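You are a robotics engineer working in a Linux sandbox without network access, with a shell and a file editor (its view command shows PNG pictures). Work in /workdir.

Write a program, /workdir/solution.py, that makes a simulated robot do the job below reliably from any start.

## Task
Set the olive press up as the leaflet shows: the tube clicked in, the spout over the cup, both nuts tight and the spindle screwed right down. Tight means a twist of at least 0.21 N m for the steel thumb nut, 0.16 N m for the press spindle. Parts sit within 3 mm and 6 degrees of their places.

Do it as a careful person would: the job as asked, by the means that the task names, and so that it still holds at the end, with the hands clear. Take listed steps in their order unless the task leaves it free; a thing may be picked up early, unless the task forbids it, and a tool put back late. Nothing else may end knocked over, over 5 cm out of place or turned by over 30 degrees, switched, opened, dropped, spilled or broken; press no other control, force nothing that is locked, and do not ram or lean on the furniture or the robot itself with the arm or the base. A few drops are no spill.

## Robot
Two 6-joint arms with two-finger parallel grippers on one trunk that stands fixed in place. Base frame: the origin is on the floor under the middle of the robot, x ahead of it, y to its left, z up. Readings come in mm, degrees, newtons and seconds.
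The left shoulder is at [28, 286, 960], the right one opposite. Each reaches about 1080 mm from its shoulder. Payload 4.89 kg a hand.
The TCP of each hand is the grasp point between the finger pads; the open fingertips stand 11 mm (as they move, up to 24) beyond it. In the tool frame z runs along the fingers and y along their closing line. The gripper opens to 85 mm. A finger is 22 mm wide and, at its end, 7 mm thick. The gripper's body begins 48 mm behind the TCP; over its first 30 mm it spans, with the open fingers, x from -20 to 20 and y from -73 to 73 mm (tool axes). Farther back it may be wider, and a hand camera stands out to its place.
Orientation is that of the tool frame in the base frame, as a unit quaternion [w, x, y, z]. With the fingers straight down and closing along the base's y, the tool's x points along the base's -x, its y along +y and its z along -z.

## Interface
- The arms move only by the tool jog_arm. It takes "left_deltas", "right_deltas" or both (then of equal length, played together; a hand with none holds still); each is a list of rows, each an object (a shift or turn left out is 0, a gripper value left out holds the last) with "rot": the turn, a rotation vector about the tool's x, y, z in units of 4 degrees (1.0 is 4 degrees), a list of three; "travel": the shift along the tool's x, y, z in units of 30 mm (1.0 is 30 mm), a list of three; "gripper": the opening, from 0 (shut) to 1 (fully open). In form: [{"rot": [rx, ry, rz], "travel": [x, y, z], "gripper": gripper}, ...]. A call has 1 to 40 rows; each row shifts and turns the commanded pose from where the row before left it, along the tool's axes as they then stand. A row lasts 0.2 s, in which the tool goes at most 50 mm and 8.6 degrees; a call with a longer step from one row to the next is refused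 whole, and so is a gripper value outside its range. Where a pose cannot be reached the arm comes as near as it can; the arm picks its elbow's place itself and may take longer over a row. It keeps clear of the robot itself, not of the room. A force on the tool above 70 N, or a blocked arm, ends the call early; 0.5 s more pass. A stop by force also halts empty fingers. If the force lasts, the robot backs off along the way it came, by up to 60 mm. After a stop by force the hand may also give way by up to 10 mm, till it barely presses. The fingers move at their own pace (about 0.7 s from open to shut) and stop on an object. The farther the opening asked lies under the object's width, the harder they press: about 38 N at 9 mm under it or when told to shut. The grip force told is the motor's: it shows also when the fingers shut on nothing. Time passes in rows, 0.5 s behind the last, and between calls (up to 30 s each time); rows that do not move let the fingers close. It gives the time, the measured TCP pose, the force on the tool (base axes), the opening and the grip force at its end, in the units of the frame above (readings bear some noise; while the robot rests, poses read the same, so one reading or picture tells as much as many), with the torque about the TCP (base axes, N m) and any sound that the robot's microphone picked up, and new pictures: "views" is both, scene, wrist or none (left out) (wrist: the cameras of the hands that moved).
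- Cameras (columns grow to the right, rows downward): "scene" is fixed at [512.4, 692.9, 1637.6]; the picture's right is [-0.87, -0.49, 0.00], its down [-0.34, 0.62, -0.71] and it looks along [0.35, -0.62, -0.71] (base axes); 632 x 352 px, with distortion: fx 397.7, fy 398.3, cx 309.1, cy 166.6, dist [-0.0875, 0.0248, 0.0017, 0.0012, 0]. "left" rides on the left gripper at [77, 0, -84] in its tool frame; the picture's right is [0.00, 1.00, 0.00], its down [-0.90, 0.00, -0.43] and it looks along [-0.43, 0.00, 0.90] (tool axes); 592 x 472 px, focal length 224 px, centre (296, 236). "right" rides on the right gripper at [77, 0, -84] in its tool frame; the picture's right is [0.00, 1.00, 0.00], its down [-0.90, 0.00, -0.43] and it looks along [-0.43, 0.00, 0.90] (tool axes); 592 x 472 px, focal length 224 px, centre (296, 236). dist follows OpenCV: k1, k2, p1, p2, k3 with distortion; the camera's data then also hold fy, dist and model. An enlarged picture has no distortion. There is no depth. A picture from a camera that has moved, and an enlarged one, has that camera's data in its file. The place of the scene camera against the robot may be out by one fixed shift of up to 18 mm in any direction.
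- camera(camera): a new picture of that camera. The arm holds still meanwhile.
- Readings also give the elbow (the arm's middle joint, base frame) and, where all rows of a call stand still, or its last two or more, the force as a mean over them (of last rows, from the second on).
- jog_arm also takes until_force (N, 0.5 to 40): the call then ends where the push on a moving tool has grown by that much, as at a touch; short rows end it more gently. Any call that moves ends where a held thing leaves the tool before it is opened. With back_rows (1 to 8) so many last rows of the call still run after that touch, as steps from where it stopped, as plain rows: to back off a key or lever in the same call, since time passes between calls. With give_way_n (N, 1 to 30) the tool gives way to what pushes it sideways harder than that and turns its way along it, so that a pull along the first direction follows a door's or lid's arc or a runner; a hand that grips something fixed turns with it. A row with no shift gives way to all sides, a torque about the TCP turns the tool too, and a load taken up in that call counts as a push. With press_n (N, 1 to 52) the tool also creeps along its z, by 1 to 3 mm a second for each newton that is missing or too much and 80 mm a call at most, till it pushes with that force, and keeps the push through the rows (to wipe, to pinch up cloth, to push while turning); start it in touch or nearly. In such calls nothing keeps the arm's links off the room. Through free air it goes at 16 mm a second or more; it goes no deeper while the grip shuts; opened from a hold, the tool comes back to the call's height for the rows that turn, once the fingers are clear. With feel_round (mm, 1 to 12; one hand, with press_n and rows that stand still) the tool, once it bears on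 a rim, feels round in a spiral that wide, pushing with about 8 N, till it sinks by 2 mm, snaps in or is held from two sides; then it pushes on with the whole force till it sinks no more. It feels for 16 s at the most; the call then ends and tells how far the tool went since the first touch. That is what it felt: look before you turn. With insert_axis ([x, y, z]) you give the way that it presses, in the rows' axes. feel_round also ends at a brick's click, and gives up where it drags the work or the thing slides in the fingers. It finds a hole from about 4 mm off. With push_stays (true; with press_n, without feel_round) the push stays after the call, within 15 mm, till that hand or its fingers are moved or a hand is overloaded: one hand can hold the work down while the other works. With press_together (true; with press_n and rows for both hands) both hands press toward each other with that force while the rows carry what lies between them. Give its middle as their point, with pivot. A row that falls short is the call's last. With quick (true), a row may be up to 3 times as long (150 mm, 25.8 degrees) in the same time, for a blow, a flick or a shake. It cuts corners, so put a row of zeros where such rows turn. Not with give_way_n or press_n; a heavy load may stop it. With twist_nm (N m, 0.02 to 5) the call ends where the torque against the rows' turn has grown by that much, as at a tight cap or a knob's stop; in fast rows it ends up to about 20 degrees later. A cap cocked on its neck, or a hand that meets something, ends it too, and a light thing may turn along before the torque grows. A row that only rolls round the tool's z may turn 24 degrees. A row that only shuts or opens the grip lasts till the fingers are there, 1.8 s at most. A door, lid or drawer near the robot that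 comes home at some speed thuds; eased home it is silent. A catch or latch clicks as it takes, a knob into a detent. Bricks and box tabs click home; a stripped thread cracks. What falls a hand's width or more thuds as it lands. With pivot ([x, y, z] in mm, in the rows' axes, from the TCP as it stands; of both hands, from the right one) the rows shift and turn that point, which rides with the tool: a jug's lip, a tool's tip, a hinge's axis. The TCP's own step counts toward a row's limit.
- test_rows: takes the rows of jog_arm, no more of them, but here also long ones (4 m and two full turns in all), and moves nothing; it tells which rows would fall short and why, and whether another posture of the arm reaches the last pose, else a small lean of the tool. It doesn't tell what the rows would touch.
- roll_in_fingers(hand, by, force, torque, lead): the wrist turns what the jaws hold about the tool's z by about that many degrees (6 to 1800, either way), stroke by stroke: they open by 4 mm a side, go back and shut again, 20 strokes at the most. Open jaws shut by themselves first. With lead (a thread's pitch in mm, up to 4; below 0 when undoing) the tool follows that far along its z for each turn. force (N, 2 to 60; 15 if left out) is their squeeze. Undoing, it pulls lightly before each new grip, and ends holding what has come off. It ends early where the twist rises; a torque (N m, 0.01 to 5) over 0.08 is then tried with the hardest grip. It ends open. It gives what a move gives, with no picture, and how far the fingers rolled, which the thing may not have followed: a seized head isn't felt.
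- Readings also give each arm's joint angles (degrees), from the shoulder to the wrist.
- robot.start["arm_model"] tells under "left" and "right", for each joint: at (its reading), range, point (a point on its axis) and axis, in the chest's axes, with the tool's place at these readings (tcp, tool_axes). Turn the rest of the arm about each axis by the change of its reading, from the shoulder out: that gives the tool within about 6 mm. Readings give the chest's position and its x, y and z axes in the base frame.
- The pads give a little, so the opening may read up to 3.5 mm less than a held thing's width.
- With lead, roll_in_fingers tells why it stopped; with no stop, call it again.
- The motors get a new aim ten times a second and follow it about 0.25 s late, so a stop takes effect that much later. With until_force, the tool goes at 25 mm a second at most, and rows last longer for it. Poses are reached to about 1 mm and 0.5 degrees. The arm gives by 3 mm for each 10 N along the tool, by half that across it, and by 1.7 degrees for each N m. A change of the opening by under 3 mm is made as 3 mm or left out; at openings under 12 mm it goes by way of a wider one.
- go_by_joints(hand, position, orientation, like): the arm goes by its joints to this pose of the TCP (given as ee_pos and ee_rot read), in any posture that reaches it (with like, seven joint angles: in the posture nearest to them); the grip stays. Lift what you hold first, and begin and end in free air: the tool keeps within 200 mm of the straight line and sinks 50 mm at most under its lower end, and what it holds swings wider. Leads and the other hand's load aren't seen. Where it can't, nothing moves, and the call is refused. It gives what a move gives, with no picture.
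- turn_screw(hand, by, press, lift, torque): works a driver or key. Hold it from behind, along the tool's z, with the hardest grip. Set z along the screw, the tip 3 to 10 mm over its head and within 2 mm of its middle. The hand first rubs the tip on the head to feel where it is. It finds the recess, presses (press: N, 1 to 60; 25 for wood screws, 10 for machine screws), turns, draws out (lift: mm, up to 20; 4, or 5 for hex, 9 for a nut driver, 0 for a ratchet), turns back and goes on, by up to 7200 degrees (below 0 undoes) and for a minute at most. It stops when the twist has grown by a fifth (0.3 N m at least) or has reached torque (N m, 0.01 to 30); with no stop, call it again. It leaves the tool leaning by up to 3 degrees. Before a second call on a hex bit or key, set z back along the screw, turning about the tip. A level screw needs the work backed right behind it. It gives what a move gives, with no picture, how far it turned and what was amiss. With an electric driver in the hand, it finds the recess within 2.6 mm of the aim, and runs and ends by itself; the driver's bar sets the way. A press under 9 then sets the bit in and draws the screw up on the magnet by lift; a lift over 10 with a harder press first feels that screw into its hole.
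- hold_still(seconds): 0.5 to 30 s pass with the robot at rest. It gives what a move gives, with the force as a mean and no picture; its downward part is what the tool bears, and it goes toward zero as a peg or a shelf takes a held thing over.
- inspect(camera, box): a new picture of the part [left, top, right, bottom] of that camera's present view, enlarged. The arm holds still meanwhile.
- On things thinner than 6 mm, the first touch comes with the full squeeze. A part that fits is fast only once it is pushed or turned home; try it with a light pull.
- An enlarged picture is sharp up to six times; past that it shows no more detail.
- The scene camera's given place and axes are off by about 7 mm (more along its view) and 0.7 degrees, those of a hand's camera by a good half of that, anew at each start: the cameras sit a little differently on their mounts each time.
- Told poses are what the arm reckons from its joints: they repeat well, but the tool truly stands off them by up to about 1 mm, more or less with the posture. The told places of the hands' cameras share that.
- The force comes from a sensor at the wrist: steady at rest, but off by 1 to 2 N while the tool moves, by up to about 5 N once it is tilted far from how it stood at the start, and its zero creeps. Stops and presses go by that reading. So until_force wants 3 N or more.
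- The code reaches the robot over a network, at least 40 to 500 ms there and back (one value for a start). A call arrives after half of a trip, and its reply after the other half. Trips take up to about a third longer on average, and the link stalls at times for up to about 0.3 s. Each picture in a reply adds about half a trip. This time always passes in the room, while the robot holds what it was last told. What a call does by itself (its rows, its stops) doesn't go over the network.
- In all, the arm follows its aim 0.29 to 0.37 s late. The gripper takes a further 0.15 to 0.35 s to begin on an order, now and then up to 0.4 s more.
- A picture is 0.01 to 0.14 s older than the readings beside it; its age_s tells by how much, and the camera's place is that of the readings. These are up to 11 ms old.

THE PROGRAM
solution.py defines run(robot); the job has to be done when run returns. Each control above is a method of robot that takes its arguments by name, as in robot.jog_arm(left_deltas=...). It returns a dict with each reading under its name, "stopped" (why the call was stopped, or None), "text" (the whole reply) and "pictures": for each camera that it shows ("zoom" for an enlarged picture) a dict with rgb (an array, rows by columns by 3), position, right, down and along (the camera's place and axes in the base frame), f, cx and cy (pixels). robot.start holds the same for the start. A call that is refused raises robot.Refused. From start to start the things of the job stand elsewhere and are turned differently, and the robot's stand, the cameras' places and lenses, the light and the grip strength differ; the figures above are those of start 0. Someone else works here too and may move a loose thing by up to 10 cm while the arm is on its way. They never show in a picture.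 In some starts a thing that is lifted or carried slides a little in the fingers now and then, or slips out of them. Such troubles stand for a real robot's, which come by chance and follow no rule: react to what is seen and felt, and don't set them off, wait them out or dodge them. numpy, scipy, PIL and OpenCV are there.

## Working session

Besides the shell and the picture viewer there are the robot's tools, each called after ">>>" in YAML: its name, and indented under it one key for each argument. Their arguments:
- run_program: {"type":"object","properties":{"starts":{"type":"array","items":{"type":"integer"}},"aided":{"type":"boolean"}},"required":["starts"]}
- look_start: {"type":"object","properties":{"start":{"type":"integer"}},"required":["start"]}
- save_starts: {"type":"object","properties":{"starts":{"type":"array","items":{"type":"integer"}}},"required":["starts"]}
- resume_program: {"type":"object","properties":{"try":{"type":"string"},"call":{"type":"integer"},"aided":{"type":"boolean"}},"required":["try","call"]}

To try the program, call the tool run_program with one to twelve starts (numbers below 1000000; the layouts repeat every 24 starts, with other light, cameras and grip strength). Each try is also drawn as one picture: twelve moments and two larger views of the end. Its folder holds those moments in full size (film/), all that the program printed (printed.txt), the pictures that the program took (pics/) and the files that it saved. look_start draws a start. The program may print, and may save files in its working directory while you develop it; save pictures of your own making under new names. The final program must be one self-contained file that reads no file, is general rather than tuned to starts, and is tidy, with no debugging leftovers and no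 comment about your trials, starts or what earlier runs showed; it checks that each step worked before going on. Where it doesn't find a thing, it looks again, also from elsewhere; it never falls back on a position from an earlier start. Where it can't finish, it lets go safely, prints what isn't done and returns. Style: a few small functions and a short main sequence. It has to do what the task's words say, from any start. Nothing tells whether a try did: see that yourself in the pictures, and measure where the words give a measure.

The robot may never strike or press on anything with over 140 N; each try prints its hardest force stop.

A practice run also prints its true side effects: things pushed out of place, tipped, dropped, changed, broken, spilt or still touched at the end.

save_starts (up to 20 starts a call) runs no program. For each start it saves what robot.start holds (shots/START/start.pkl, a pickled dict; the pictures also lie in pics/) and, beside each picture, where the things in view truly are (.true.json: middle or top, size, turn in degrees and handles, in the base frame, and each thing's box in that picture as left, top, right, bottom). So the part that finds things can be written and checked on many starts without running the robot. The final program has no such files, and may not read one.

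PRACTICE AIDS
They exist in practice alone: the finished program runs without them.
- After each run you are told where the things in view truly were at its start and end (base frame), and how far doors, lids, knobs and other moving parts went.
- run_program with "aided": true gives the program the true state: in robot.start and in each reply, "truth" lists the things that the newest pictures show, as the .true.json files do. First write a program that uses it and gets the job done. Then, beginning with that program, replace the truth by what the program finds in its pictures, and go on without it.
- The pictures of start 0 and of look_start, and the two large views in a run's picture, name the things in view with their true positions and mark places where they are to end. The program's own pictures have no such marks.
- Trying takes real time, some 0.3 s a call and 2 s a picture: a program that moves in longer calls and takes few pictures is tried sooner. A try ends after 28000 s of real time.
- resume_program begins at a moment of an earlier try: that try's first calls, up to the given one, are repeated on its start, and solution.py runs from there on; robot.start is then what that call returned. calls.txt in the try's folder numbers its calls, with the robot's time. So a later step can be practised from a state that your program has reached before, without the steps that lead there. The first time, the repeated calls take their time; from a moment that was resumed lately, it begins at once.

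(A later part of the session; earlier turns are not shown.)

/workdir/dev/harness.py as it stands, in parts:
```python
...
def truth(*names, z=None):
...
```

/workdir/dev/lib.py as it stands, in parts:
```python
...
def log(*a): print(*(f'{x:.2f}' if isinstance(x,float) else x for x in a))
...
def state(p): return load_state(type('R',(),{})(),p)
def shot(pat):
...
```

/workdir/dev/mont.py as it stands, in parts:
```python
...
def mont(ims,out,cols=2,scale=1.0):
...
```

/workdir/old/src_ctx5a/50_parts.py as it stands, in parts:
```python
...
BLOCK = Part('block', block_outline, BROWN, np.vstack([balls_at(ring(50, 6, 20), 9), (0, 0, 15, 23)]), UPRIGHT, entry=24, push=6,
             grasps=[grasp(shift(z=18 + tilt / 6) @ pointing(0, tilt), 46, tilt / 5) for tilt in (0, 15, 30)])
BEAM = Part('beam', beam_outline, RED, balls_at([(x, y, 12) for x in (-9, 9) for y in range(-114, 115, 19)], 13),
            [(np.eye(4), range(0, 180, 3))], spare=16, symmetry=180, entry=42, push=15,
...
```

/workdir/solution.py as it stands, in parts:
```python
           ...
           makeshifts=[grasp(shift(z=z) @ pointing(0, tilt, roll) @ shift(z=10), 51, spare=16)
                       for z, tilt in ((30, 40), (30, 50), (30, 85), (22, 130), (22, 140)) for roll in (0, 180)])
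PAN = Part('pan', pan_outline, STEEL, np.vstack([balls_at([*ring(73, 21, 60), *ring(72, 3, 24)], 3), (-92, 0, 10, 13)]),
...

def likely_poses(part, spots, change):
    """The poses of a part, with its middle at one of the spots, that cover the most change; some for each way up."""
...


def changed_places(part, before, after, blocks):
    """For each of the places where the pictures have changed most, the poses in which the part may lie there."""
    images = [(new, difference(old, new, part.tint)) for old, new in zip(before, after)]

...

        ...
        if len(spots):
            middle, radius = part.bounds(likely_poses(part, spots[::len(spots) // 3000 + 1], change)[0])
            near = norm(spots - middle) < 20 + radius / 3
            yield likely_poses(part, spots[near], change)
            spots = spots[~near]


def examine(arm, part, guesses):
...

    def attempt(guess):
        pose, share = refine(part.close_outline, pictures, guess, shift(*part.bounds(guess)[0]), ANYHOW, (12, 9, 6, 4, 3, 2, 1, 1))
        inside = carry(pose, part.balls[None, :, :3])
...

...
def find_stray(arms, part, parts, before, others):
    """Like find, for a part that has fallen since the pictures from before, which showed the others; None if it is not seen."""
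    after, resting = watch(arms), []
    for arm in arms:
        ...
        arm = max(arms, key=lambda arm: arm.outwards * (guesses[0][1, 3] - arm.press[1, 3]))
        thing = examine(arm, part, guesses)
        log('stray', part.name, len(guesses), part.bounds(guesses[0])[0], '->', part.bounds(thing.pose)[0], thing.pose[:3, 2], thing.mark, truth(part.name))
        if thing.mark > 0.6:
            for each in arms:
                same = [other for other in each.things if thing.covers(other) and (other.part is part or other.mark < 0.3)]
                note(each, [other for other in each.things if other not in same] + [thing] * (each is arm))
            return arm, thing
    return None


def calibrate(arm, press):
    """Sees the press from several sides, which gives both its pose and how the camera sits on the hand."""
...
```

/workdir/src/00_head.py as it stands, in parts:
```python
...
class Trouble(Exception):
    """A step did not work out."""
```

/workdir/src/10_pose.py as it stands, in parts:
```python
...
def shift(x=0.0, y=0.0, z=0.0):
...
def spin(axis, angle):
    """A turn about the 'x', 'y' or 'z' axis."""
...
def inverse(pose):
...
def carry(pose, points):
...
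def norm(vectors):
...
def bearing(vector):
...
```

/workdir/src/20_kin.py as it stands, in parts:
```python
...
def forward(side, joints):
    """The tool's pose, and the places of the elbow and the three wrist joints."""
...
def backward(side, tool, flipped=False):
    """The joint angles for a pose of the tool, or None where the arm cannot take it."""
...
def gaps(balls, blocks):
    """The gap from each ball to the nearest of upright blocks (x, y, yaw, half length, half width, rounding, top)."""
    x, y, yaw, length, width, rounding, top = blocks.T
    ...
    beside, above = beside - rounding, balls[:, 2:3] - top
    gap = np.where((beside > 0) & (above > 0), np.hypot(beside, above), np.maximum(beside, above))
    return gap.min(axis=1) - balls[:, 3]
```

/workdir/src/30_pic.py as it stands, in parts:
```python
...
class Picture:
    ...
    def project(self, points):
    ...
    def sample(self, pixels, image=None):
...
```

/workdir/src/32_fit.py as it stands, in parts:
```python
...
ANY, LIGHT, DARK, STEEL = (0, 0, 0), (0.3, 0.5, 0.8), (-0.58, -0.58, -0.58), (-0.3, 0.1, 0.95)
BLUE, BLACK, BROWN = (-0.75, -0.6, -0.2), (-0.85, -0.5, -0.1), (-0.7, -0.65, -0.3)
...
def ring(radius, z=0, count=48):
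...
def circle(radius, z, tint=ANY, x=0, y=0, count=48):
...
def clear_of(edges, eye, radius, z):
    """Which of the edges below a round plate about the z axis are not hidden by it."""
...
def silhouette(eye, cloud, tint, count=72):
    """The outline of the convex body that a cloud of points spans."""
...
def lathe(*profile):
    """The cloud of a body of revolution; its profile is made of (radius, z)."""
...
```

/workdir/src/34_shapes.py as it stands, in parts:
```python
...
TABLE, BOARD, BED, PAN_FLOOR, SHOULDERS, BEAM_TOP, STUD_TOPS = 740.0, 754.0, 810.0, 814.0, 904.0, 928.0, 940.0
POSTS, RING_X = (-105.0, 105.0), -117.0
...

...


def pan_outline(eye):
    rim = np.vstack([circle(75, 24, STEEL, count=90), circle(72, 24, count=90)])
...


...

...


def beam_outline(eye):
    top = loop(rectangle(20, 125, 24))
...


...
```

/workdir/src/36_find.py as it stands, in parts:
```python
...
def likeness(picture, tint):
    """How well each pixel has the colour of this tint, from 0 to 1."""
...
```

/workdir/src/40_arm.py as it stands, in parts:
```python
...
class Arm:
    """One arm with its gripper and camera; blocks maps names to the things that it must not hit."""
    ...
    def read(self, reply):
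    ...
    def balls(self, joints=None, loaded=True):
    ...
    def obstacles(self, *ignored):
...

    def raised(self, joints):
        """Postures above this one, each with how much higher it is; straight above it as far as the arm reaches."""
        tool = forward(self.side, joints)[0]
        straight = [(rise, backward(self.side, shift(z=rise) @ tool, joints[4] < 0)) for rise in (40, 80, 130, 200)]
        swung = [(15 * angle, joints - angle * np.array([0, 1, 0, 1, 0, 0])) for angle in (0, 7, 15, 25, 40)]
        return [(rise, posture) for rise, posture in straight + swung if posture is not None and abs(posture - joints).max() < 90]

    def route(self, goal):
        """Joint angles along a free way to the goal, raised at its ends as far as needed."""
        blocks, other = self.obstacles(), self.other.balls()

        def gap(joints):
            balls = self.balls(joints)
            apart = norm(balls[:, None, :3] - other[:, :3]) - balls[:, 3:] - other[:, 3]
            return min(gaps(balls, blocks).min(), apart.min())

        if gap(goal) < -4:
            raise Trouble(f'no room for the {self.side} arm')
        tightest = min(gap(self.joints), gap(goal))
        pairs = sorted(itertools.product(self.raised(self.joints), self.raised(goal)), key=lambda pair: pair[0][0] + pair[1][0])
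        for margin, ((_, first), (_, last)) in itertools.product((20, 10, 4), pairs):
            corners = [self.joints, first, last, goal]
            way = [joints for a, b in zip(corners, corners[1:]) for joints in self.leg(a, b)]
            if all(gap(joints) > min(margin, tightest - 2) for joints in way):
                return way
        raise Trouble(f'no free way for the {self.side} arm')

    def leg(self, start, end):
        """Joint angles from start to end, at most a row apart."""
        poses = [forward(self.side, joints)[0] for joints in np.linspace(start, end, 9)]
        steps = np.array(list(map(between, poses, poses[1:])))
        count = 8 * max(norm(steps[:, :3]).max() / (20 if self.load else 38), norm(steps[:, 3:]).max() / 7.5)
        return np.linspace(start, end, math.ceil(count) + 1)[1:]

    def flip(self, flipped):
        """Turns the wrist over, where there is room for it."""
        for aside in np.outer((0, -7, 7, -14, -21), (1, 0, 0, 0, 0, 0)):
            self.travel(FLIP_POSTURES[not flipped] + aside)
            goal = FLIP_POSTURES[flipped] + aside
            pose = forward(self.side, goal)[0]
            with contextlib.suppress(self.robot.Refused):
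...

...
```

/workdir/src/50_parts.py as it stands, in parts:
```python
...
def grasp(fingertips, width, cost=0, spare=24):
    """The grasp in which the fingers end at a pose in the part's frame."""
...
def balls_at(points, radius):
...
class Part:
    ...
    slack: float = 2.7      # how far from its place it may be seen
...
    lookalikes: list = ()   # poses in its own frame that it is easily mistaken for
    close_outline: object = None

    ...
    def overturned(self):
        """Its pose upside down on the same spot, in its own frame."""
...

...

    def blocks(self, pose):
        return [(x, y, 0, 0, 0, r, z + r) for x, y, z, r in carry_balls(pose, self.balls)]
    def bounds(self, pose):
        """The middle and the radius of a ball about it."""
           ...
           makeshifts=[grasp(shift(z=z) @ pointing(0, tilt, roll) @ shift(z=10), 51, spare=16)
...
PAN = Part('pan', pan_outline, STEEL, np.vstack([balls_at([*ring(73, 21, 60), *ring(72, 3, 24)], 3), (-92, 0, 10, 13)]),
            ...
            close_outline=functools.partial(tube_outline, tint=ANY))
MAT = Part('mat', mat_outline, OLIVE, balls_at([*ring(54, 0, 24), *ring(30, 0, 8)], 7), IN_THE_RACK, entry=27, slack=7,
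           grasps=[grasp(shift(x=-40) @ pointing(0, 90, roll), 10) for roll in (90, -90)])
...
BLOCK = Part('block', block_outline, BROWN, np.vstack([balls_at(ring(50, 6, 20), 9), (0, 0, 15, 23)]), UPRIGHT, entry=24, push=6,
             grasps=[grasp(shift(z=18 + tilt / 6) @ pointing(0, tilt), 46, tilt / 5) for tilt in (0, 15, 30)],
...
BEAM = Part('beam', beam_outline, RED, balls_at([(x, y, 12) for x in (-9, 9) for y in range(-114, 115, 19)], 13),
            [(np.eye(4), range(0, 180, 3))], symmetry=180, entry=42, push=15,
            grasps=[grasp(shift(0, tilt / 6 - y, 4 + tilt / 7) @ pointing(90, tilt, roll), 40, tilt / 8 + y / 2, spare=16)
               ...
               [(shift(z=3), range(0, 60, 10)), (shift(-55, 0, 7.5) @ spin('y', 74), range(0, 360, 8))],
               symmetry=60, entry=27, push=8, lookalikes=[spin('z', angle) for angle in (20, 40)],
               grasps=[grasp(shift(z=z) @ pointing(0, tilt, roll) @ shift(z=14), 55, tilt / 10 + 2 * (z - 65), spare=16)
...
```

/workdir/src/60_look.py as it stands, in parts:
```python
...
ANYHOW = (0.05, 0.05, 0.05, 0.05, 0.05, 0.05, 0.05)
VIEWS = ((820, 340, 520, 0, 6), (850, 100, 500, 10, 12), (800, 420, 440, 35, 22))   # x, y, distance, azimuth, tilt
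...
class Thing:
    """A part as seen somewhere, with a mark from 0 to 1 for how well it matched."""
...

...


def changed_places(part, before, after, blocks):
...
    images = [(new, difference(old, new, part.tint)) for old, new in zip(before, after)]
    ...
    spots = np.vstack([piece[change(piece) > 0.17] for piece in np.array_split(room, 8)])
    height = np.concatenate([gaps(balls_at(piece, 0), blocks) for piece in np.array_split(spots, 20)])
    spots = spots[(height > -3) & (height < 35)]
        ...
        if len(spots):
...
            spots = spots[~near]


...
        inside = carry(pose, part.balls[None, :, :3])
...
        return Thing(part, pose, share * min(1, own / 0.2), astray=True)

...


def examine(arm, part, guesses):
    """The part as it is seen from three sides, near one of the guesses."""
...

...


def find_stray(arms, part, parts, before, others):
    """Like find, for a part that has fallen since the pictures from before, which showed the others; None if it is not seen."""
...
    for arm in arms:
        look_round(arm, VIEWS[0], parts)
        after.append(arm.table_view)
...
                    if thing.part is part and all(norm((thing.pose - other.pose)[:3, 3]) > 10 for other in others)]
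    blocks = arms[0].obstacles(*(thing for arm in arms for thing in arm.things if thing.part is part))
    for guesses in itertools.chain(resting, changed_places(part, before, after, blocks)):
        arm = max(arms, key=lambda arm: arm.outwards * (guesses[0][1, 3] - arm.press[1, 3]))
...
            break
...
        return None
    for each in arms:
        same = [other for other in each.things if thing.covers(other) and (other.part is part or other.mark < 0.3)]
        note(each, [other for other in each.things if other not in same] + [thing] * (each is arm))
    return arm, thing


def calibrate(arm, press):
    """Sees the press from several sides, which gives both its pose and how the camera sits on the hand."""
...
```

View /tmp/m.png

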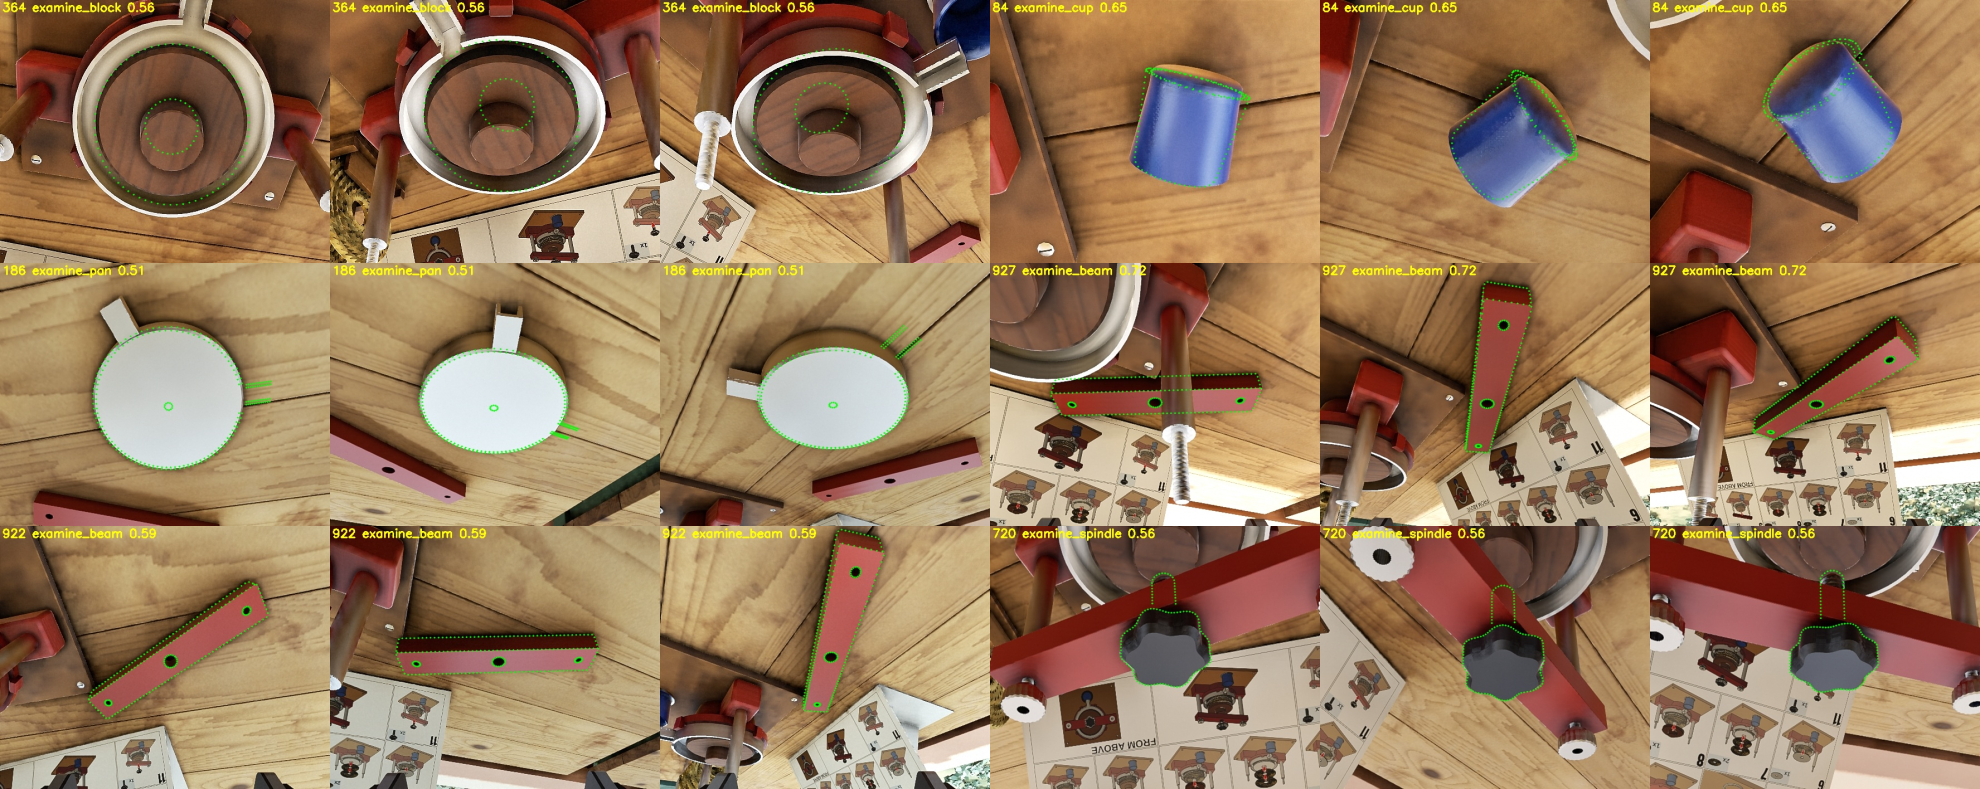

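```bash
cd /workdir
python3 - <<'E'
p='src/34_shapes.py'; s=open(p).read()
s=s.replace('''def pan_outline(eye):''','''def cup_body(eye):
    """Its outline from any side."""
    mouth, foot = circle(26.5, 46), circle(20.5, 0)
    rings = [mouth, circle(24, 46)] if eye[2] > 46 else [foot] if eye[2] < 0 else []
    return np.vstack([*rings, silhouette(eye, lathe((20.5, 0), (22, 2), (26.5, 46)), BLUE)])


def pan_outline(eye):''')
s=s.replace('''def beam_outline(eye):''','''def block_top(eye):
    """Its plate's upper rim and its knob, which stand out against the press as well."""
    rim = circle(58, 12, count=90)
    return np.vstack([rim[clear_of(rim, eye, 24, 36)], circle(22, 36, count=32), silhouette(eye, lathe((22, 12), (22, 36)), ANY, 40)])


def beam_outline(eye):''')
open(p,'w').write(s)
p='src/50_parts.py'; s=open(p).read()
s=s.replace("for z, tilt in ((30, 40), (30, 50), (30, 85), (22, 130), (22, 140)) for roll in (0, 180)])","for z, tilt in ((30, 40), (30, 50), (30, 85), (22, 130), (22, 140)) for roll in (0, 180)],\n           close_outline=cup_body)")
s=s.replace("for tilt in (0, 15, 30)])\nBEAM","for tilt in (0, 15, 30)],\n             close_outline=block_top)\nBEAM")
open(p,'w').write(s)

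p='src/60_look.py'; s=open(p).read()
a=s.index('def likely_poses'); b=s.index('def changed_places')
s=s[:a]+'''def likeliest_spot(part, spots, change):
    """The spot at which the part, lying one way or another, covers the most change."""
    marks = [change(spots[:, None] + carry(pose, part.balls[:, :3])).mean(axis=1) for pose in part.tumbled((0, 0, 0))]
    return spots[np.max(marks, axis=0).argmax()]


'''+s[b:]
s=s.replace('''    """For each of the places where the pictures have changed most, the poses in which the part may lie there."""''','''    """The places where the pictures have changed as they would if the part had fallen there, the likeliest first."""''')
s=s.replace('''            middle, radius = part.bounds(likely_poses(part, spots[::len(spots) // 3000 + 1], change)[0])
            near = norm(spots - middle) < 20 + radius / 3
            yield likely_poses(part, spots[near], change)
            spots = spots[~near]
''','''            near = norm(spots - likeliest_spot(part, spots[::len(spots) // 3000 + 1], change)) < 20 + part.bounds(np.eye(4))[1] / 3
            yield part.tumbled(likeliest_spot(part, spots[near], change))
            spots = spots[~near]
''')
a=s.index('    def attempt(guess):\n        pose, share = refine(part.close_outline, pictures, guess, shift(*part.bounds(guess)[0]), ANYHOW'); b=s.index('def find_stray')
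s=s[:a]+'''    return best_match(part, pictures, guesses) if len(pictures) > 1 else Thing(part, guesses[0], 0)


'''+s[b:]
s=s.replace('''def examine(arm, part, guesses):''','''def best_match(part, pictures, guesses):
    """The part as it lies, in whatever way, near one of the guesses."""
    def match(guess, reaches):
        pose, share = refine(part.close_outline, pictures, guess, shift(*part.bounds(guess)[0]), ANYHOW, reaches)
        inside = carry(pose, part.balls[None, :, :3])
        own = np.mean([picture.sample(picture.project(inside), image) for picture, image in zip(pictures, images)])
        return Thing(part, pose, share * min(1, own / 0.2), astray=True)

    images = [cv2.dilate(likeness(picture, part.tint), np.ones((15, 15))) for picture in pictures]
    rough = sorted((match(guess, (16, 11, 8, 5, 3)) for guess in guesses), key=lambda thing: -thing.mark)
    turns = [np.eye(4), part.overturned(), *(spin('z', angle) for angle in (20, 40) if part.symmetry == 60)]
    return max((match(thing.pose @ turn, (6, 4, 3, 2, 1, 1)) for thing in rough[:5] for turn in turns), key=lambda thing: thing.mark)


def examine(arm, part, guesses):''')
a=s.index('def find_stray'); b=s.index('def calibrate(')
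s=s[:a]+'''def find_stray(arms, part, parts, before, others):
    """Like find, for a part that has fallen since the pictures from before, which showed the others; None if it is not seen."""
    after, resting, found = watch(arms), [], []
    for arm in arms:
        look_round(arm, VIEWS[0], parts)
        after.append(arm.table_view)
        resting += [[thing.pose, *part.tumbled(part.bounds(thing.pose)[0])] for thing in arm.things
                    if thing.part is part and all(norm((thing.pose - other.pose)[:3, 3]) > 10 for other in others)]
    blocks = arms[0].obstacles(*(thing for arm in arms for thing in arm.things if thing.part is part))
    for guesses in itertools.chain(resting, changed_places(part, before, after, blocks)):
        arm = max(arms, key=lambda arm: arm.outwards * (guesses[0][1, 3] - arm.press[1, 3]))
        found.append((arm, examine(arm, part, guesses)))
        thing = found[-1][1]; log('stray', part.name, len(guesses), part.bounds(guesses[0])[0], '->', part.bounds(thing.pose)[0], thing.pose[:3, 2], thing.mark, truth(part.name))
        if found[-1][1].mark > part.usual_mark - 0.15:
            break
    arm, thing = max(found, key=lambda entry: entry[1].mark, default=(None, None))
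    if thing is None or thing.mark < part.usual_mark - 0.25:
        return None
    for each in arms:
        same = [other for other in each.things if thing.covers(other) and (other.part is part or other.mark < 0.3)]
        note(each, [other for other in each.things if other not in same] + [thing] * (each is arm))
    return arm, thing


'''+s[b:]
open(p,'w').write(s)
p='src/50_parts.py'; s=open(p).read()
s=s.replace('''    def blocks(self, pose):''','''    def tumbled(self, middle):
        """The poses in which it may have come down with its middle at a point."""
        return [shift(*middle) @ spin('z', yaw) @ spin('y', pitch) @ shift(*-self.bounds(np.eye(4))[0]) for pitch in (0, 90, 180)
                for yaw in range(0, 360 if pitch == 90 else self.symmetry or 1, 15 if self.symmetry >= 180 else 30)]

    def blocks(self, pose):''')
s=s.replace("    lookalikes: list = ()","    usual_mark: float = 0.9  # how well it matches when it is examined\n    lookalikes: list = ()")
open(p,'w').write(s)
E
cat > dev/w4.py <<'E'
exec(open('/workdir/dev/lib.py').read())
import re,time
seen=set()
for f in sorted(glob.glob(f'runs/03[01]_start*/f*_examine_{sys.argv[1]}.pkl')):
    ps,T,(guesses,press,tr)=shot(f); name=f.split('_')[-1][:-4]; part=globals()[name.upper()]
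    c=[t for t in tr if t['name'].split()[-1]==name and t['name']!='spindle block']
    mid=part.bounds(guesses[0])[0]
    t=min(c,key=lambda t:norm(mid-t['centre'])); d=norm(mid-t['centre'])
    key=(f[:15],tuple((mid//15).astype(int))) if d<45 else (f[:15],'far',tuple((mid//150).astype(int)))
    if key in seen or (d>45 and len(sys.argv)>2): continue
    seen.add(key); t0=time.time()
    th=best_match(part,ps,([guesses[0]] if len(guesses)<10 else [])+part.tumbled(mid))
    print(f[5:22],name,f'd0 {d:.0f} -> {norm(part.bounds(th.pose)[0]-t["centre"]):.1f} tilt {math.degrees(math.acos(th.pose[2,2])):.0f}/{t["tilt"]} az {bearing(th.pose[:,2]):.0f}/{t["yaw"]:.0f} mark {th.mark:.2f} {time.time()-t0:.0f}s',flush=True)
E
(python3 dev/w4.py cup > /tmp/a1.txt; python3 dev/w4.py nut >> /tmp/a1.txt; python3 dev/w4.py tube near >> /tmp/a1.txt) & (python3 dev/w4.py block near > /tmp/a2.txt; python3 dev/w4.py spindle >> /tmp/a2.txt) ; wait; cat /tmp/a1.txt /tmp/a2.txt
```

```text
031_start0/f0082_ cup d0 6 -> 1.2 tilt 84/84 az 84/167 mark 0.74 4s
031_start0/f0091_ cup d0 21 -> 26.6 tilt 58/84 az -4/167 mark 0.55 4s
031_start0/f0100_ cup d0 21 -> 1.1 tilt 83/84 az 84/167 mark 0.72 4s
031_start1/f0084_ cup d0 16 -> 0.6 tilt 87/84 az -21/69 mark 0.77 4s
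031_start1/f0130_ cup d0 18 -> 1.7 tilt 178/180 az 149/-178 mark 0.68 4s
031_start1/f0173_ cup d0 18 -> 1.1 tilt 83/85 az 93/-23 mark 0.77 4s
031_start1/f0182_ cup d0 10 -> 1.2 tilt 84/85 az 93/-23 mark 0.78 4s
031_start10/f0081 cup d0 17 -> 0.7 tilt 1/0 az 173/121 mark 0.76 4s
031_start13/f0085 cup d0 13 -> 1.0 tilt 0/0 az 174/78 mark 0.80 4s
031_start2/f0078_ cup d0 2 -> 0.9 tilt 0/0 az -150/-124 mark 0.90 4s
031_start8/f0083_ cup d0 1 -> 1.4 tilt 1/0 az -135/-34 mark 0.86 4s
031_start1/f1100_ nut d0 192 -> 197.3 tilt 110/0 az 85/-71 mark 0.59 4s
031_start1/f1109_ nut d0 7 -> 0.9 tilt 1/0 az -92/173 mark 0.85 4s
031_start1/f1183_ nut d0 1 -> 0.9 tilt 3/0 az -156/-67 mark 0.92 4s
031_start10/f0339 nut d0 2 -> 1.3 tilt 179/180 az 15/-54 mark 0.89 4s
031_start10/f0431 nut d0 5 -> 0.4 tilt 143/144 az 15/-38 mark 0.99 4s
031_start10/f0474 nut d0 6 -> 1.2 tilt 90/90 az 0/-90 mark 0.92 4s
031_start10/f0588 nut d0 1 -> 0.7 tilt 5/0 az -164/-71 mark 0.95 4s
031_start10/f0636 nut d0 0 -> 0.7 tilt 2/0 az -132/-111 mark 0.88 4s
031_start13/f1041 nut d0 36 -> 33.9 tilt 119/27 az -98/-15 mark 0.55 4s
031_start13/f1051 nut d0 930 -> 943.8 tilt 99/27 az -73/-15 mark 0.13 4s
031_start13/f1061 nut d0 964 -> 960.3 tilt 94/27 az 90/-15 mark 0.14 4s
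031_start13/f1079 nut d0 1010 -> 1006.1 tilt 24/27 az -80/-15 mark 0.00 4s
031_start13/f1118 nut d0 3 -> 3.0 tilt 179/180 az 7/16 mark 0.92 4s
031_start13/f1162 nut d0 116 -> 100.3 tilt 72/27 az -20/-15 mark 0.15 4s
031_start13/f1201 nut d0 9 -> 1.8 tilt 90/90 az -45/-135 mark 0.86 4s
031_start13/f1210 nut d0 12 -> 1.7 tilt 90/90 az -45/-135 mark 0.87 4s
031_start2/f1531_ nut d0 284 -> 282.4 tilt 52/131 az 17/-155 mark 0.52 4s
031_start2/f1541_ nut d0 639 -> 638.7 tilt 102/131 az -165/-155 mark 0.63 4s
031_start2/f1570_ nut d0 11 -> 1.7 tilt 131/131 az -11/-155 mark 0.88 4s
031_start2/f1856_ nut d0 666 -> 659.2 tilt 67/131 az -15/-155 mark 0.57 4s
031_start2/f1932_ nut d0 10 -> 0.9 tilt 0/0 az 57/167 mark 0.90 4s
030_start1/f0152_ tube d0 13 -> 0.3 tilt 91/90 az -115/155 mark 0.86 4s
030_start1/f0175_ tube d0 13 -> 0.8 tilt 90/90 az -58/-148 mark 0.87 4s
030_start10/f0147 tube d0 10 -> 1.2 tilt 89/90 az 46/136 mark 0.89 4s
030_start10/f0173 tube d0 17 -> 1.8 tilt 91/90 az -103/166 mark 0.90 4s
030_start10/f0199 tube d0 9 -> 1.3 tilt 90/90 az -29/62 mark 0.85 4s
030_start10/f0259 tube d0 45 -> 26.5 tilt 125/90 az 122/90 mark 0.39 4s
030_start10/f0289 tube d0 14 -> 1.1 tilt 90/90 az 1/90 mark 0.84 4s
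030_start2/f0150_ tube d0 13 -> 0.7 tilt 90/90 az 121/-148 mark 0.84 4s
030_start2/f0178_ tube d0 7 -> 0.7 tilt 89/90 az 64/155 mark 0.86 4s
030_start3/f0174_ tube d0 12 -> 0.4 tilt 91/90 az 69/-20 mark 0.83 4s
030_start8/f0202_ tube d0 7 -> 1.1 tilt 90/90 az 4/94 mark 0.82 4s
030_start8/f0302_ tube d0 5 -> 2.0 tilt 1/0 az -32/88 mark 0.83 4s
031_start0/f0862_ block d0 8 -> 8.4 tilt 1/0 az 154/-121 mark 0.78 4s
031_start1/f0364_ block d0 4 -> 2.0 tilt 11/0 az -171/176 mark 0.66 4s
031_start1/f0373_ block d0 43 -> 39.3 tilt 16/0 az -59/176 mark 0.50 4s
031_start1/f0383_ block d0 35 -> 26.0 tilt 12/0 az 105/176 mark 0.55 4s
031_start1/f0392_ block d0 38 -> 32.0 tilt 97/0 az -41/176 mark 0.49 4s
031_start1/f0519_ block d0 32 -> 33.6 tilt 85/0 az -121/176 mark 0.56 4s
031_start1/f0538_ block d0 32 -> 26.1 tilt 10/0 az 135/176 mark 0.55 4s
031_start1/f0754_ block d0 44 -> 42.9 tilt 5/0 az 30/176 mark 0.56 4s
031_start1/f0881_ block d0 29 -> 23.7 tilt 113/0 az -1/176 mark 0.56 4s
031_start1/f0891_ block d0 34 -> 22.6 tilt 10/0 az -124/176 mark 0.57 4s
031_start10/f0177 block d0 8 -> 7.8 tilt 0/0 az -71/55 mark 0.91 4s
031_start13/f0252 block d0 36 -> 35.1 tilt 6/0 az 71/-138 mark 0.42 4s
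031_start13/f0327 block d0 45 -> 50.7 tilt 89/0 az 149/-138 mark 0.44 4s
031_start13/f0399 block d0 41 -> 33.3 tilt 96/0 az -28/-138 mark 0.48 4s
031_start13/f0617 block d0 27 -> 20.6 tilt 111/0 az -9/-138 mark 0.51 4s
031_start13/f0688 block d0 33 -> 23.3 tilt 10/0 az -105/-138 mark 0.43 4s
031_start13/f0825 block d0 43 -> 35.0 tilt 77/0 az 180/-138 mark 0.43 4s
031_start2/f0809_ block d0 8 -> 8.1 tilt 0/0 az -74/-16 mark 0.90 4s
031_start2/f0862_ block d0 18 -> 7.2 tilt 7/17 az 82/-18 mark 0.61 4s
031_start2/f0881_ block d0 44 -> 41.2 tilt 90/17 az -104/-18 mark 0.45 4s
031_start2/f0954_ block d0 44 -> 30.9 tilt 90/17 az -3/-18 mark 0.39 4s
031_start2/f0964_ block d0 44 -> 23.3 tilt 168/17 az -99/-18 mark 0.49 4s
031_start2/f1139_ block d0 22 -> 7.4 tilt 15/15 az 42/-33 mark 0.83 4s
031_start2/f1189_ block d0 3 -> 8.2 tilt 0/0 az 136/-43 mark 0.86 4s
031_start2/f1263_ block d0 30 -> 47.3 tilt 7/0 az -40/-40 mark 0.47 4s
031_start2/f1335_ block d0 42 -> 35.3 tilt 101/0 az -1/-40 mark 0.52 4s
031_start8/f0237_ block d0 1 -> 5.8 tilt 14/0 az 163/-157 mark 0.55 4s
031_start8/f0247_ block d0 32 -> 24.1 tilt 89/0 az -53/-157 mark 0.46 4s
031_start8/f0320_ block d0 42 -> 38.8 tilt 99/0 az -11/-157 mark 0.49 4s
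031_start8/f0330_ block d0 42 -> 69.5 tilt 97/0 az -62/-157 mark 0.49 4s
031_start8/f0340_ block d0 38 -> 41.3 tilt 123/0 az 35/-157 mark 0.54 4s
031_start8/f0394_ block d0 37 -> 37.1 tilt 83/0 az -57/-157 mark 0.46 4s
031_start8/f0404_ block d0 30 -> 7.2 tilt 15/0 az 164/-157 mark 0.52 4s
031_start8/f0487_ block d0 44 -> 58.4 tilt 95/0 az -121/-157 mark 0.55 4s
031_start8/f0624_ block d0 36 -> 31.7 tilt 25/0 az 64/-157 mark 0.45 4s
031_start8/f0698_ block d0 34 -> 14.8 tilt 7/0 az -173/-157 mark 0.51 4s
031_start8/f0708_ block d0 34 -> 44.6 tilt 2/0 az 59/-157 mark 0.51 4s
031_start8/f0782_ block d0 40 -> 43.0 tilt 4/0 az 45/-157 mark 0.54 4s
031_start1/f1259_ spindle d0 3 -> 2.1 tilt 74/74 az 58/-5 mark 0.78 6s
031_start1/f1307_ spindle d0 2 -> 1.4 tilt 73/74 az -0/64 mark 0.74 6s
031_start10/f0711 spindle d0 464 -> 456.8 tilt 86/0 az 87/-90 mark 0.34 6s
031_start10/f0720 spindle d0 27 -> 31.7 tilt 71/0 az -178/-90 mark 0.43 6s
031_start10/f0730 spindle d0 32 -> 31.3 tilt 73/0 az -147/-90 mark 0.43 6s
031_start10/f0740 spindle d0 46 -> 52.7 tilt 82/0 az 94/-90 mark 0.33 6s
031_start10/f0749 spindle d0 41 -> 1.4 tilt 1/0 az 21/-90 mark 0.55 6s
031_start10/f0796 spindle d0 8 -> 1.3 tilt 1/0 az -8/-90 mark 0.59 6s
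031_start10/f0806 spindle d0 29 -> 1.6 tilt 1/0 az -15/-90 mark 0.56 6s
031_start10/f0816 spindle d0 40 -> 41.1 tilt 92/0 az 126/-90 mark 0.33 6s
031_start10/f0883 spindle d0 35 -> 26.8 tilt 62/0 az 174/-90 mark 0.48 7s
031_start10/f0903 spindle d0 42 -> 29.7 tilt 72/0 az 165/-90 mark 0.53 6s
031_start10/f0977 spindle d0 32 -> 28.6 tilt 69/0 az 156/-29 mark 0.50 6s
031_start10/f0987 spindle d0 401 -> 391.9 tilt 122/0 az 177/-29 mark 0.28 6s
031_start10/f1034 spindle d0 29 -> 1.5 tilt 1/0 az -28/-29 mark 0.60 6s
031_start10/f1053 spindle d0 38 -> 49.0 tilt 127/0 az -40/-29 mark 0.43 6s
031_start10/f1063 spindle d0 674 -> 660.2 tilt 101/0 az 180/-29 mark 0.27 6s
031_start13/f1378 spindle d0 4 -> 2.8 tilt 1/0 az 45/77 mark 0.66 6s
031_start2/f2009_ spindle d0 2 -> 1.3 tilt 74/74 az -78/-168 mark 0.72 6s
```

```bash
cd /workdir && python3 - <<'E'
p='src/60_look.py'; s=open(p).read()
a=s.index('        found.append((arm, examine'); b=s.index('def calibrate(')
s=s[:a]+'''        thing = examine(arm, part, guesses)
        log('stray', part.name, len(guesses), part.bounds(guesses[0])[0], '->', part.bounds(thing.pose)[0], thing.pose[:3, 2], thing.mark, truth(part.name))
        if thing.mark > part.sure:
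            for each in arms:
                same = [other for other in each.things if thing.covers(other) and (other.part is part or other.mark < 0.3)]
                note(each, [other for other in each.things if other not in same] + [thing] * (each is arm))
            return arm, thing
    return None


'''+s[b:]
s=s.replace("after, resting, found = watch(arms), [], []","after, resting = watch(arms), []")
s=s.replace("gaps(balls_at(piece, 0), blocks) for","gaps(balls_at(piece, 0), blocks).min(axis=1) for")
open(p,'w').write(s)

p='src/50_parts.py'; s=open(p).read()
s=s.replace("    usual_mark: float = 0.9  # how well it matches when it is examined\n","    sure: float = 0.7       # the mark from which it is taken as found when it is examined\n")
s=s.replace("           close_outline=cup_body)","           close_outline=cup_body, sure=0.63)")
s=s.replace("symmetry=180, entry=42, push=15,","symmetry=180, entry=42, push=15, sure=0.55,")
s=s.replace("symmetry=60, entry=27, push=8,","symmetry=60, entry=27, push=8, sure=0.58,")
s=s.replace("IN_THE_RACK, entry=27, slack=7,","IN_THE_RACK, entry=27, slack=7, sure=0.6,")
open(p,'w').write(s)

p='src/20_kin.py'; s=open(p).read()
s=s.replace('"""The gap from each ball to the nearest of upright blocks (x, y, yaw, half length, half width, rounding, top)."""','"""The gap from each ball to each upright block (x, y, yaw, half length, half width, rounding, top)."""')
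s=s.replace('''    gap = np.where((beside > 0) & (above > 0), np.hypot(beside, above), np.maximum(beside, above))
    return gap.min(axis=1) - balls[:, 3]''','''    return np.where((beside > 0) & (above > 0), np.hypot(beside, above), np.maximum(beside, above)) - balls[:, 3:]''')
open(p,'w').write(s)

p='src/40_arm.py'; s=open(p).read()
a=s.index('    def raised(self, joints):'); b=s.index('    def flip(self')
s=s[:a]+'''    def raised(self, joints):
        """Postures above this one, each with how much higher it is; straight above it as far as the arm reaches."""
        tool = forward(self.side, joints)[0]
        straight = [(rise, backward(self.side, shift(z=rise) @ tool, joints[4] < 0)) for rise in (40, 80, 130, 200)]
        swung = [(15 * angle, joints - angle * np.array([0, 1, 0, 1, 0, 0])) for angle in (0, 7, 15, 25, 40)]
        return [(rise, posture) for rise, posture in straight + swung if posture is not None and abs(posture - joints).max() < 90]

    def ways_over(self, goal):
        """Postures on ways to a goal that are raised at their ends, the lowest first."""
        pairs = sorted(itertools.product(self.raised(self.joints), self.raised(goal)), key=lambda pair: pair[0][0] + pair[1][0])
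        return [[self.joints, first, last, goal] for (_, first), (_, last) in pairs]

    def ways_round(self, goal):
        """Postures on curves for the load, those first on which it is least high and least over other things."""
        shares, (middle, blocks) = np.linspace(0, 1, 13), (self.load[0][:, :3].mean(axis=0), self.obstacles())
        tools = [forward(self.side, self.joints + min(1, share / 0.75) * (goal - self.joints))[0] for share in shares]
        start, end = carry(tools[0], middle), carry(tools[-1], middle)
        weights = np.column_stack([math.comb(3, n) * shares ** n * (1 - shares) ** (3 - n) for n in range(4)])
        curves = [weights @ [start, start + (x, 0, z), end + last, end] for x in (0, -150, -320) for z in (0, 100, 220)
                  for last in [*ring(180, 0, 12)[3:10], *ring(400, 0, 12)[3:10], *ring(180, 60, 12)[3:10], (0, 0, 60)]]

        def risk(curve):
            under = np.c_[curve[1:, :2], np.full((12, 2), (BOARD + 36, 35))]
            return norm(np.diff(curve, axis=0)) @ (curve[1:, 2] - TABLE + 250 * (gaps(under, blocks).min(axis=1) < 0))

        for curve in sorted(curves, key=risk):
            postures = [backward(self.side, shift(*point - carry(tool, middle)) @ tool, goal[4] < 0) for point, tool in zip(curve, tools)]
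            if all(joints is not None for joints in postures) and abs(np.diff(postures, axis=0)).max() < 45:
                yield postures

    def leg(self, start, end, step):
        """Joint angles from start to end, for each of which the tool goes on by a step at most."""
        poses = [forward(self.side, joints)[0] for joints in np.linspace(start, end, 5)]
        steps = np.array(list(map(between, poses, poses[1:])))
        count = 4 * max(norm(steps[:, :3]).max() / step, norm(steps[:, 3:]).max() / 7)
        return np.linspace(start, end, math.ceil(count) + 1)[1:]

    def route(self, goal):
        """Joint angles along a free way to the goal, closer together where there is little room."""
        blocks, other = self.obstacles(), self.other.balls()

        def room(joints):
            balls = self.balls(joints)
            apart = norm(balls[:, None, :3] - other[:, :3]) - balls[:, 3:] - other[:, 3]
            return np.r_[gaps(balls, blocks).min(axis=0), apart.min()]

        if room(goal).min() < -4:
            raise Trouble(f'no room for the {self.side} arm')
        given = np.minimum(room(self.joints), room(goal)) - 2
        trials = [(12, self.ways_round)] * len(self.load) + [(margin, self.ways_over) for margin in (20, 10, 4, 0)]
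        for margin, ways in trials:
            for corners in ways(goal):
                free = lambda way: all(np.all(room(joints) > np.minimum(margin, given)) for joints in way)
                way = free(corners[1:-1]) and [joints for leg in zip(corners, corners[1:]) for joints in self.leg(*leg, 22 if self.load else 38)]
                if way and free(way):
                    return [joints for a, b in zip([self.joints] + way, way)
                            for joints in (self.leg(a, b, 12) if room(b).min() < 20 else [b])]
        raise Trouble(f'no free way for the {self.side} arm')

'''+s[b:]
open(p,'w').write(s)
E
grep -n "gaps(" src/*.py | cut -c1-150; ls runs/028_start0/state* | tr '\n' ' '; ls runs/031_start1/state* | tr '\n' ' '
cat > dev/g7.py <<'E'
exec(open('/workdir/dev/lib.py').read())
import time
log=lambda *a:None
order=[('cup',shift(RING_X,0,BOARD),BOARD),('pan',PAN_SEAT,0),('tube',shift(z=815),0),('mat',shift(z=860),819),('mat',shift(z=860),829),('disc',shift(z=860),836),('mat',shift(z=863),843),('mat',shift(z=873),853),('block',shift(z=858),0),('beam',shift(z=904),0),('nut',shift(0,-105,935.5),0),('nut',shift(0,105,935.5),0),('spindle',shift(z=907),0)]
ims=[]
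for run in sys.argv[1:]:
    L,R,_=state(f'runs/{run}/state_1cup.pkl')
    im=np.full((330,720,3),255,np.uint8); px=lambda p:(int(360-p[1]/2),int(600-p[0]/2))
    for b in L.obstacles('table'):
        cv2.circle(im,px(b),int((b[5]+min(b[3],b[4]))/2),(200,200,200),1)
    for k,(n,seat,z) in enumerate(order):
        if k==0: continue
        part=globals()[n.upper()]
        c=[(t.mark,A,t) for A in (L,R) for t in A.things if t.part is part and t in A.blocks]
        if not c: print('none',n); continue
        _,A,t=max(c,key=lambda e:e[0])
        for A in (A,A.other):
            plan=plan_move(A,t,A.press@seat,A.obstacles(t,'table'))
            if plan: break
        if not plan:
            A=A.other; A.blocks.pop(t); t=Thing(part,shift(800,A.outwards*400,740)@part.rests[-1][0],1); A.blocks[t]=[]; plan=plan_move(A,t,A.press@seat,A.obstacles(t,'table'))
            if not plan: print('noplan',n); continue
        A.blocks.pop(t); A.other.joints=A.other.rest
        A.opening=plan.grasp.width; A.pose=plan.here@plan.grasp.hold; carry_as(A,part,plan.here)
        A.joints=backward(A.side,shift(z=LIFT)@A.pose,plan.flipped)
        goal=backward(A.side,shift(z=part.entry+HOVER)@plan.goal@inverse(A.held),plan.flipped)
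        res=[]
        for mode in (0,1):
            if mode==0: keep=Arm.ways_round; Arm.ways_round=lambda s,g:[]
            t0=time.time(); way=A.route(goal); dt=time.time()-t0
            if mode==0: Arm.ways_round=keep
            C=np.array([part.bounds(forward(A.side,j)[0]@A.held)[0] for j in way])
            res.append(f'rows {len(way)} len {norm(np.diff(C,axis=0)).sum():.0f} zmax {C[:,2].max():.0f} mean {C[:,2].mean():.0f} {dt:.1f}s')
        col=tuple(int(v) for v in cv2.applyColorMap(np.array([[k*19]],np.uint8),cv2.COLORMAP_TURBO)[0,0])
        cv2.polylines(im,[np.array([px(p) for p in C])],False,col,1); cv2.putText(im,n,px(C[0]),0,0.35,col)
        print(run[4:],n,A.side[0],' | '.join(res),f'goal {C[-1,2]:.0f}',flush=True)
        A.load=[]; A.held=None; A.blocks[part,k]=part.blocks(A.press@(shift(z=z) if z and k else seat))
    ims.append(im)
mont(ims,'/tmp/m.png',2)
E
python3 dev/g7.py 031_start1 031_start8 031_start10 031_start2
```

```text
src/20_kin.py:69:def gaps(balls, blocks):
src/40_arm.py:112:            return norm(np.diff(curve, axis=0)) @ (curve[1:, 2] - TABLE + 250 * (gaps(under, blocks).min(axis=1) < 0))
src/40_arm.py:133:            return np.r_[gaps(balls, blocks).min(axis=0), apart.min()]
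src/40_arm.py:189:            gap = gaps(balls, blocks).min()
src/60_look.py:179:    height = np.concatenate([gaps(balls_at(piece, 0), blocks).min(axis=1) for piece in np.array_split(spots, 20)])
src/70_handle.py:54:        if ways and gaps(carry_balls(spot, part.balls), blocks).min() > 40:
src/70_handle.py:195:    if arm.held is None and gaps(arm.balls(), arm.obstacles()).min() < 70:
runs/028_start0/state_0cal.pkl runs/028_start0/state_10beam.pkl runs/028_start0/state_11nut.pkl runs/028_start0/state_12nut.pkl runs/028_start0/state_13spindle.pkl runs/028_start0/state_1cup.pkl runs/028_start0/state_2pan.pkl runs/028_start0/state_3tube.pkl runs/028_start0/state_4mat.pkl runs/028_start0/state_5mat.pkl runs/028_start0/state_6disc.pkl runs/028_start0/state_7mat.pkl runs/028_start0/state_8mat.pkl runs/028_start0/state_9block.pkl runs/031_start1/state_1cup.pkl runs/031_start1/state_2pan.pkl runs/031_start1/state_3block.pkl runs/031_start1/state_4beam.pkl runs/031_start1/state_5nut.pkl runs/031_start1/state_6nut.pkl runs/031_start1/state_7spindle.pkl runs/031_start1/state_stray1078.pkl runs/031_start1/state_stray108.pkl runs/031_start1/state_stray1161.pkl runs/031_start1/state_stray1237.pkl runs/031_start1/state_stray1284.pkl runs/031_start1/state_stray152.pkl runs/031_start1/state_stray231.pkl runs/031_start1/state_stray252.pkl runs/031_start1/state_stray272.pkl runs/031_start1/state_stray342.pkl runs/031_start1/state_stray416.pkl runs/031_start1/state_stray489.pkl runs/031_start1/state_stray562.pkl runs/031_start1/state_stray62.pkl runs/031_start1/state_stray635.pkl runs/031_start1/state_stray706.pkl runs/031_start1/state_stray777.pkl runs/031_start1/state_stray850.pkl runs/031_start1/state_stray923.pkl runs/031_start1/state_stray996.pkl start1 pan l rows 35 len 622 zmax 1011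 mean 949 0.6s | rows 26 len 346 zmax 871 mean 848 0.2s goal 854
start1 tube l rows 38 len 774 zmax 1087 mean 938 0.3s | rows 34 len 534 zmax 887 mean 847 0.1s goal 887
start1 mat r rows 32 len 635 zmax 1107 mean 996 0.3s | rows 32 len 436 zmax 942 mean 919 0.2s goal 907
start1 mat r rows 28 len 574 zmax 1037 mean 965 0.2s | rows 34 len 462 zmax 924 mean 895 0.1s goal 907
start1 disc r rows 31 len 635 zmax 1037 mean 963 0.3s | rows 38 len 523 zmax 907 mean 873 0.1s goal 907
start1 mat r rows 26 len 506 zmax 1052 mean 975 0.3s | rows 35 len 382 zmax 927 mean 895 0.1s goal 910
start1 mat r rows 34 len 437 zmax 1050 mean 962 0.2s | rows 36 len 364 zmax 936 mean 894 0.1s goal 920
start1 block r rows 29 len 528 zmax 1042 mean 955 0.3s | rows 26 len 289 zmax 913 mean 879 0.1s goal 913
start1 beam l rows 35 len 725 zmax 1096 mean 998 0.3s | rows 37 len 639 zmax 978 mean 888 0.1s goal 978
start1 nut r rows 21 len 424 zmax 1016 mean 907 0.1s | rows 25 len 415 zmax 976 mean 893 0.1s goal 976
start1 nut r rows 31 len 627 zmax 999 mean 963 0.2s | rows 39 len 669 zmax 975 mean 880 0.1s goal 975
start1 spindle r rows 38 len 747 zmax 1120 mean 974 0.2s | rows 45 len 733 zmax 990 mean 892 0.1s goal 990
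start8 pan l rows 39 len 596 zmax 997 mean 943 0.7s | rows 29 len 331 zmax 871 mean 839 0.2s goal 854
start8 tube l rows 38 len 782 zmax 1087 mean 942 0.3s | rows 34 len 548 zmax 887 mean 847 0.1s goal 887
start8 mat r rows 27 len 560 zmax 987 mean 956 0.2s | rows 49 len 646 zmax 907 mean 878 0.2s goal 907
start8 mat r rows 24 len 498 zmax 1037 mean 967 0.2s | rows 33 len 403 zmax 917 mean 904 0.1s goal 907
start8 disc r rows 36 len 756 zmax 1107 mean 996 0.3s | rows 35 len 594 zmax 966 mean 935 0.3s goal 907
start8 mat r rows 27 len 534 zmax 1110 mean 992 0.3s | rows 32 len 353 zmax 910 mean 881 0.1s goal 910
start8 mat r rows 29 len 588 zmax 1050 mean 959 0.2s | rows 37 len 489 zmax 936 mean 903 0.1s goal 920
start8 block r rows 30 len 548 zmax 1043 mean 954 0.3s | rows 27 len 310 zmax 912 mean 877 0.1s goal 912
start8 beam l rows 24 len 462 zmax 1073 mean 959 0.1s | rows 22 len 350 zmax 981 mean 930 0.1s goal 978
start8 nut r rows 19 len 372 zmax 1016 mean 912 0.0s | rows 22 len 359 zmax 976 mean 896 0.1s goal 976
start8 nut r rows 34 len 687 zmax 1015 mean 953 0.2s | rows 41 len 728 zmax 975 mean 883 0.1s goal 975
start8 spindle r rows 39 len 751 zmax 1190 mean 1001 0.3s | rows 31 len 440 zmax 990 mean 908 0.1s goal 990
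start10 pan l rows 34 len 603 zmax 1007 mean 946 0.5s | rows 26 len 337 zmax 871 mean 848 0.2s goal 854
start10 tube l rows 47 len 832 zmax 1087 mean 915 0.4s | rows 40 len 582 zmax 887 mean 843 0.1s goal 887
start10 mat r rows 33 len 665 zmax 1107 mean 997 0.3s | rows 44 len 537 zmax 907 mean 878 0.1s goal 907
start10 mat r rows 28 len 600 zmax 1037 mean 968 0.2s | rows 26 len 513 zmax 917 mean 902 0.3s goal 907
start10 disc r rows 32 len 668 zmax 1037 mean 964 0.3s | rows 39 len 577 zmax 917 mean 907 0.2s goal 907
start10 mat r rows 26 len 488 zmax 1052 mean 976 0.3s | rows 32 len 371 zmax 927 mean 897 0.2s goal 910
start10 mat r rows 25 len 484 zmax 1050 mean 966 0.2s | rows 28 len 423 zmax 920 mean 883 0.1s goal 920
start10 block r rows 29 len 522 zmax 992 mean 939 0.3s | rows 27 len 340 zmax 912 mean 874 0.1s goal 912
start10 beam l rows 23 len 454 zmax 1018 mean 927 0.1s | rows 30 len 477 zmax 978 mean 891 0.1s goal 978
start10 nut r rows 17 len 323 zmax 1016 mean 921 0.0s | rows 20 len 270 zmax 985 mean 903 0.1s goal 976
start10 nut r rows 37 len 753 zmax 1056 mean 959 0.2s | rows 41 len 759 zmax 976 mean 880 0.1s goal 976
start10 spindle r rows 32 len 640 zmax 1120 mean 982 0.2s | rows 29 len 459 zmax 990 mean 926 0.1s goal 990
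start2 pan l rows 38 len 647 zmax 1054 mean 950 0.6s | rows 24 len 344 zmax 871 mean 846 0.2s goal 854
start2 tube l rows 46 len 800 zmax 1087 mean 945 0.5s | rows 37 len 520 zmax 887 mean 843 0.1s goal 887
start2 mat r rows 26 len 549 zmax 987 mean 958 0.2s | rows 40 len 542 zmax 917 mean 899 0.2s goal 907
start2 mat r rows 27 len 542 zmax 1037 mean 977 0.3s | rows 36 len 502 zmax 917 mean 899 0.2s goal 907
start2 disc r rows 27 len 582 zmax 1037 mean 955 0.2s | rows 37 len 513 zmax 907 mean 874 0.1s goal 907
start2 mat r rows 26 len 484 zmax 1052 mean 977 0.3s | rows 36 len 461 zmax 910 mean 876 0.1s goal 910
start2 mat r rows 26 len 415 zmax 1050 mean 973 0.2s | rows 33 len 325 zmax 920 mean 884 0.1s goal 920
start2 block r rows 28 len 486 zmax 992 mean 937 0.3s | rows 26 len 312 zmax 913 mean 876 0.1s goal 913
start2 beam l rows 29 len 554 zmax 997 mean 953 0.2s | rows 31 len 466 zmax 978 mean 898 0.1s goal 978
start2 nut r rows 18 len 349 zmax 1015 mean 921 0.0s | rows 22 len 330 zmax 975 mean 896 0.1s goal 975
start2 nut r rows 34 len 657 zmax 1015 mean 954 0.2s | rows 40 len 707 zmax 975 mean 881 0.1s goal 975
start2 spindle r rows 34 len 698 zmax 1120 mean 974 0.2s | rows 31 len 513 zmax 990 mean 917 0.1s goal 990
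```

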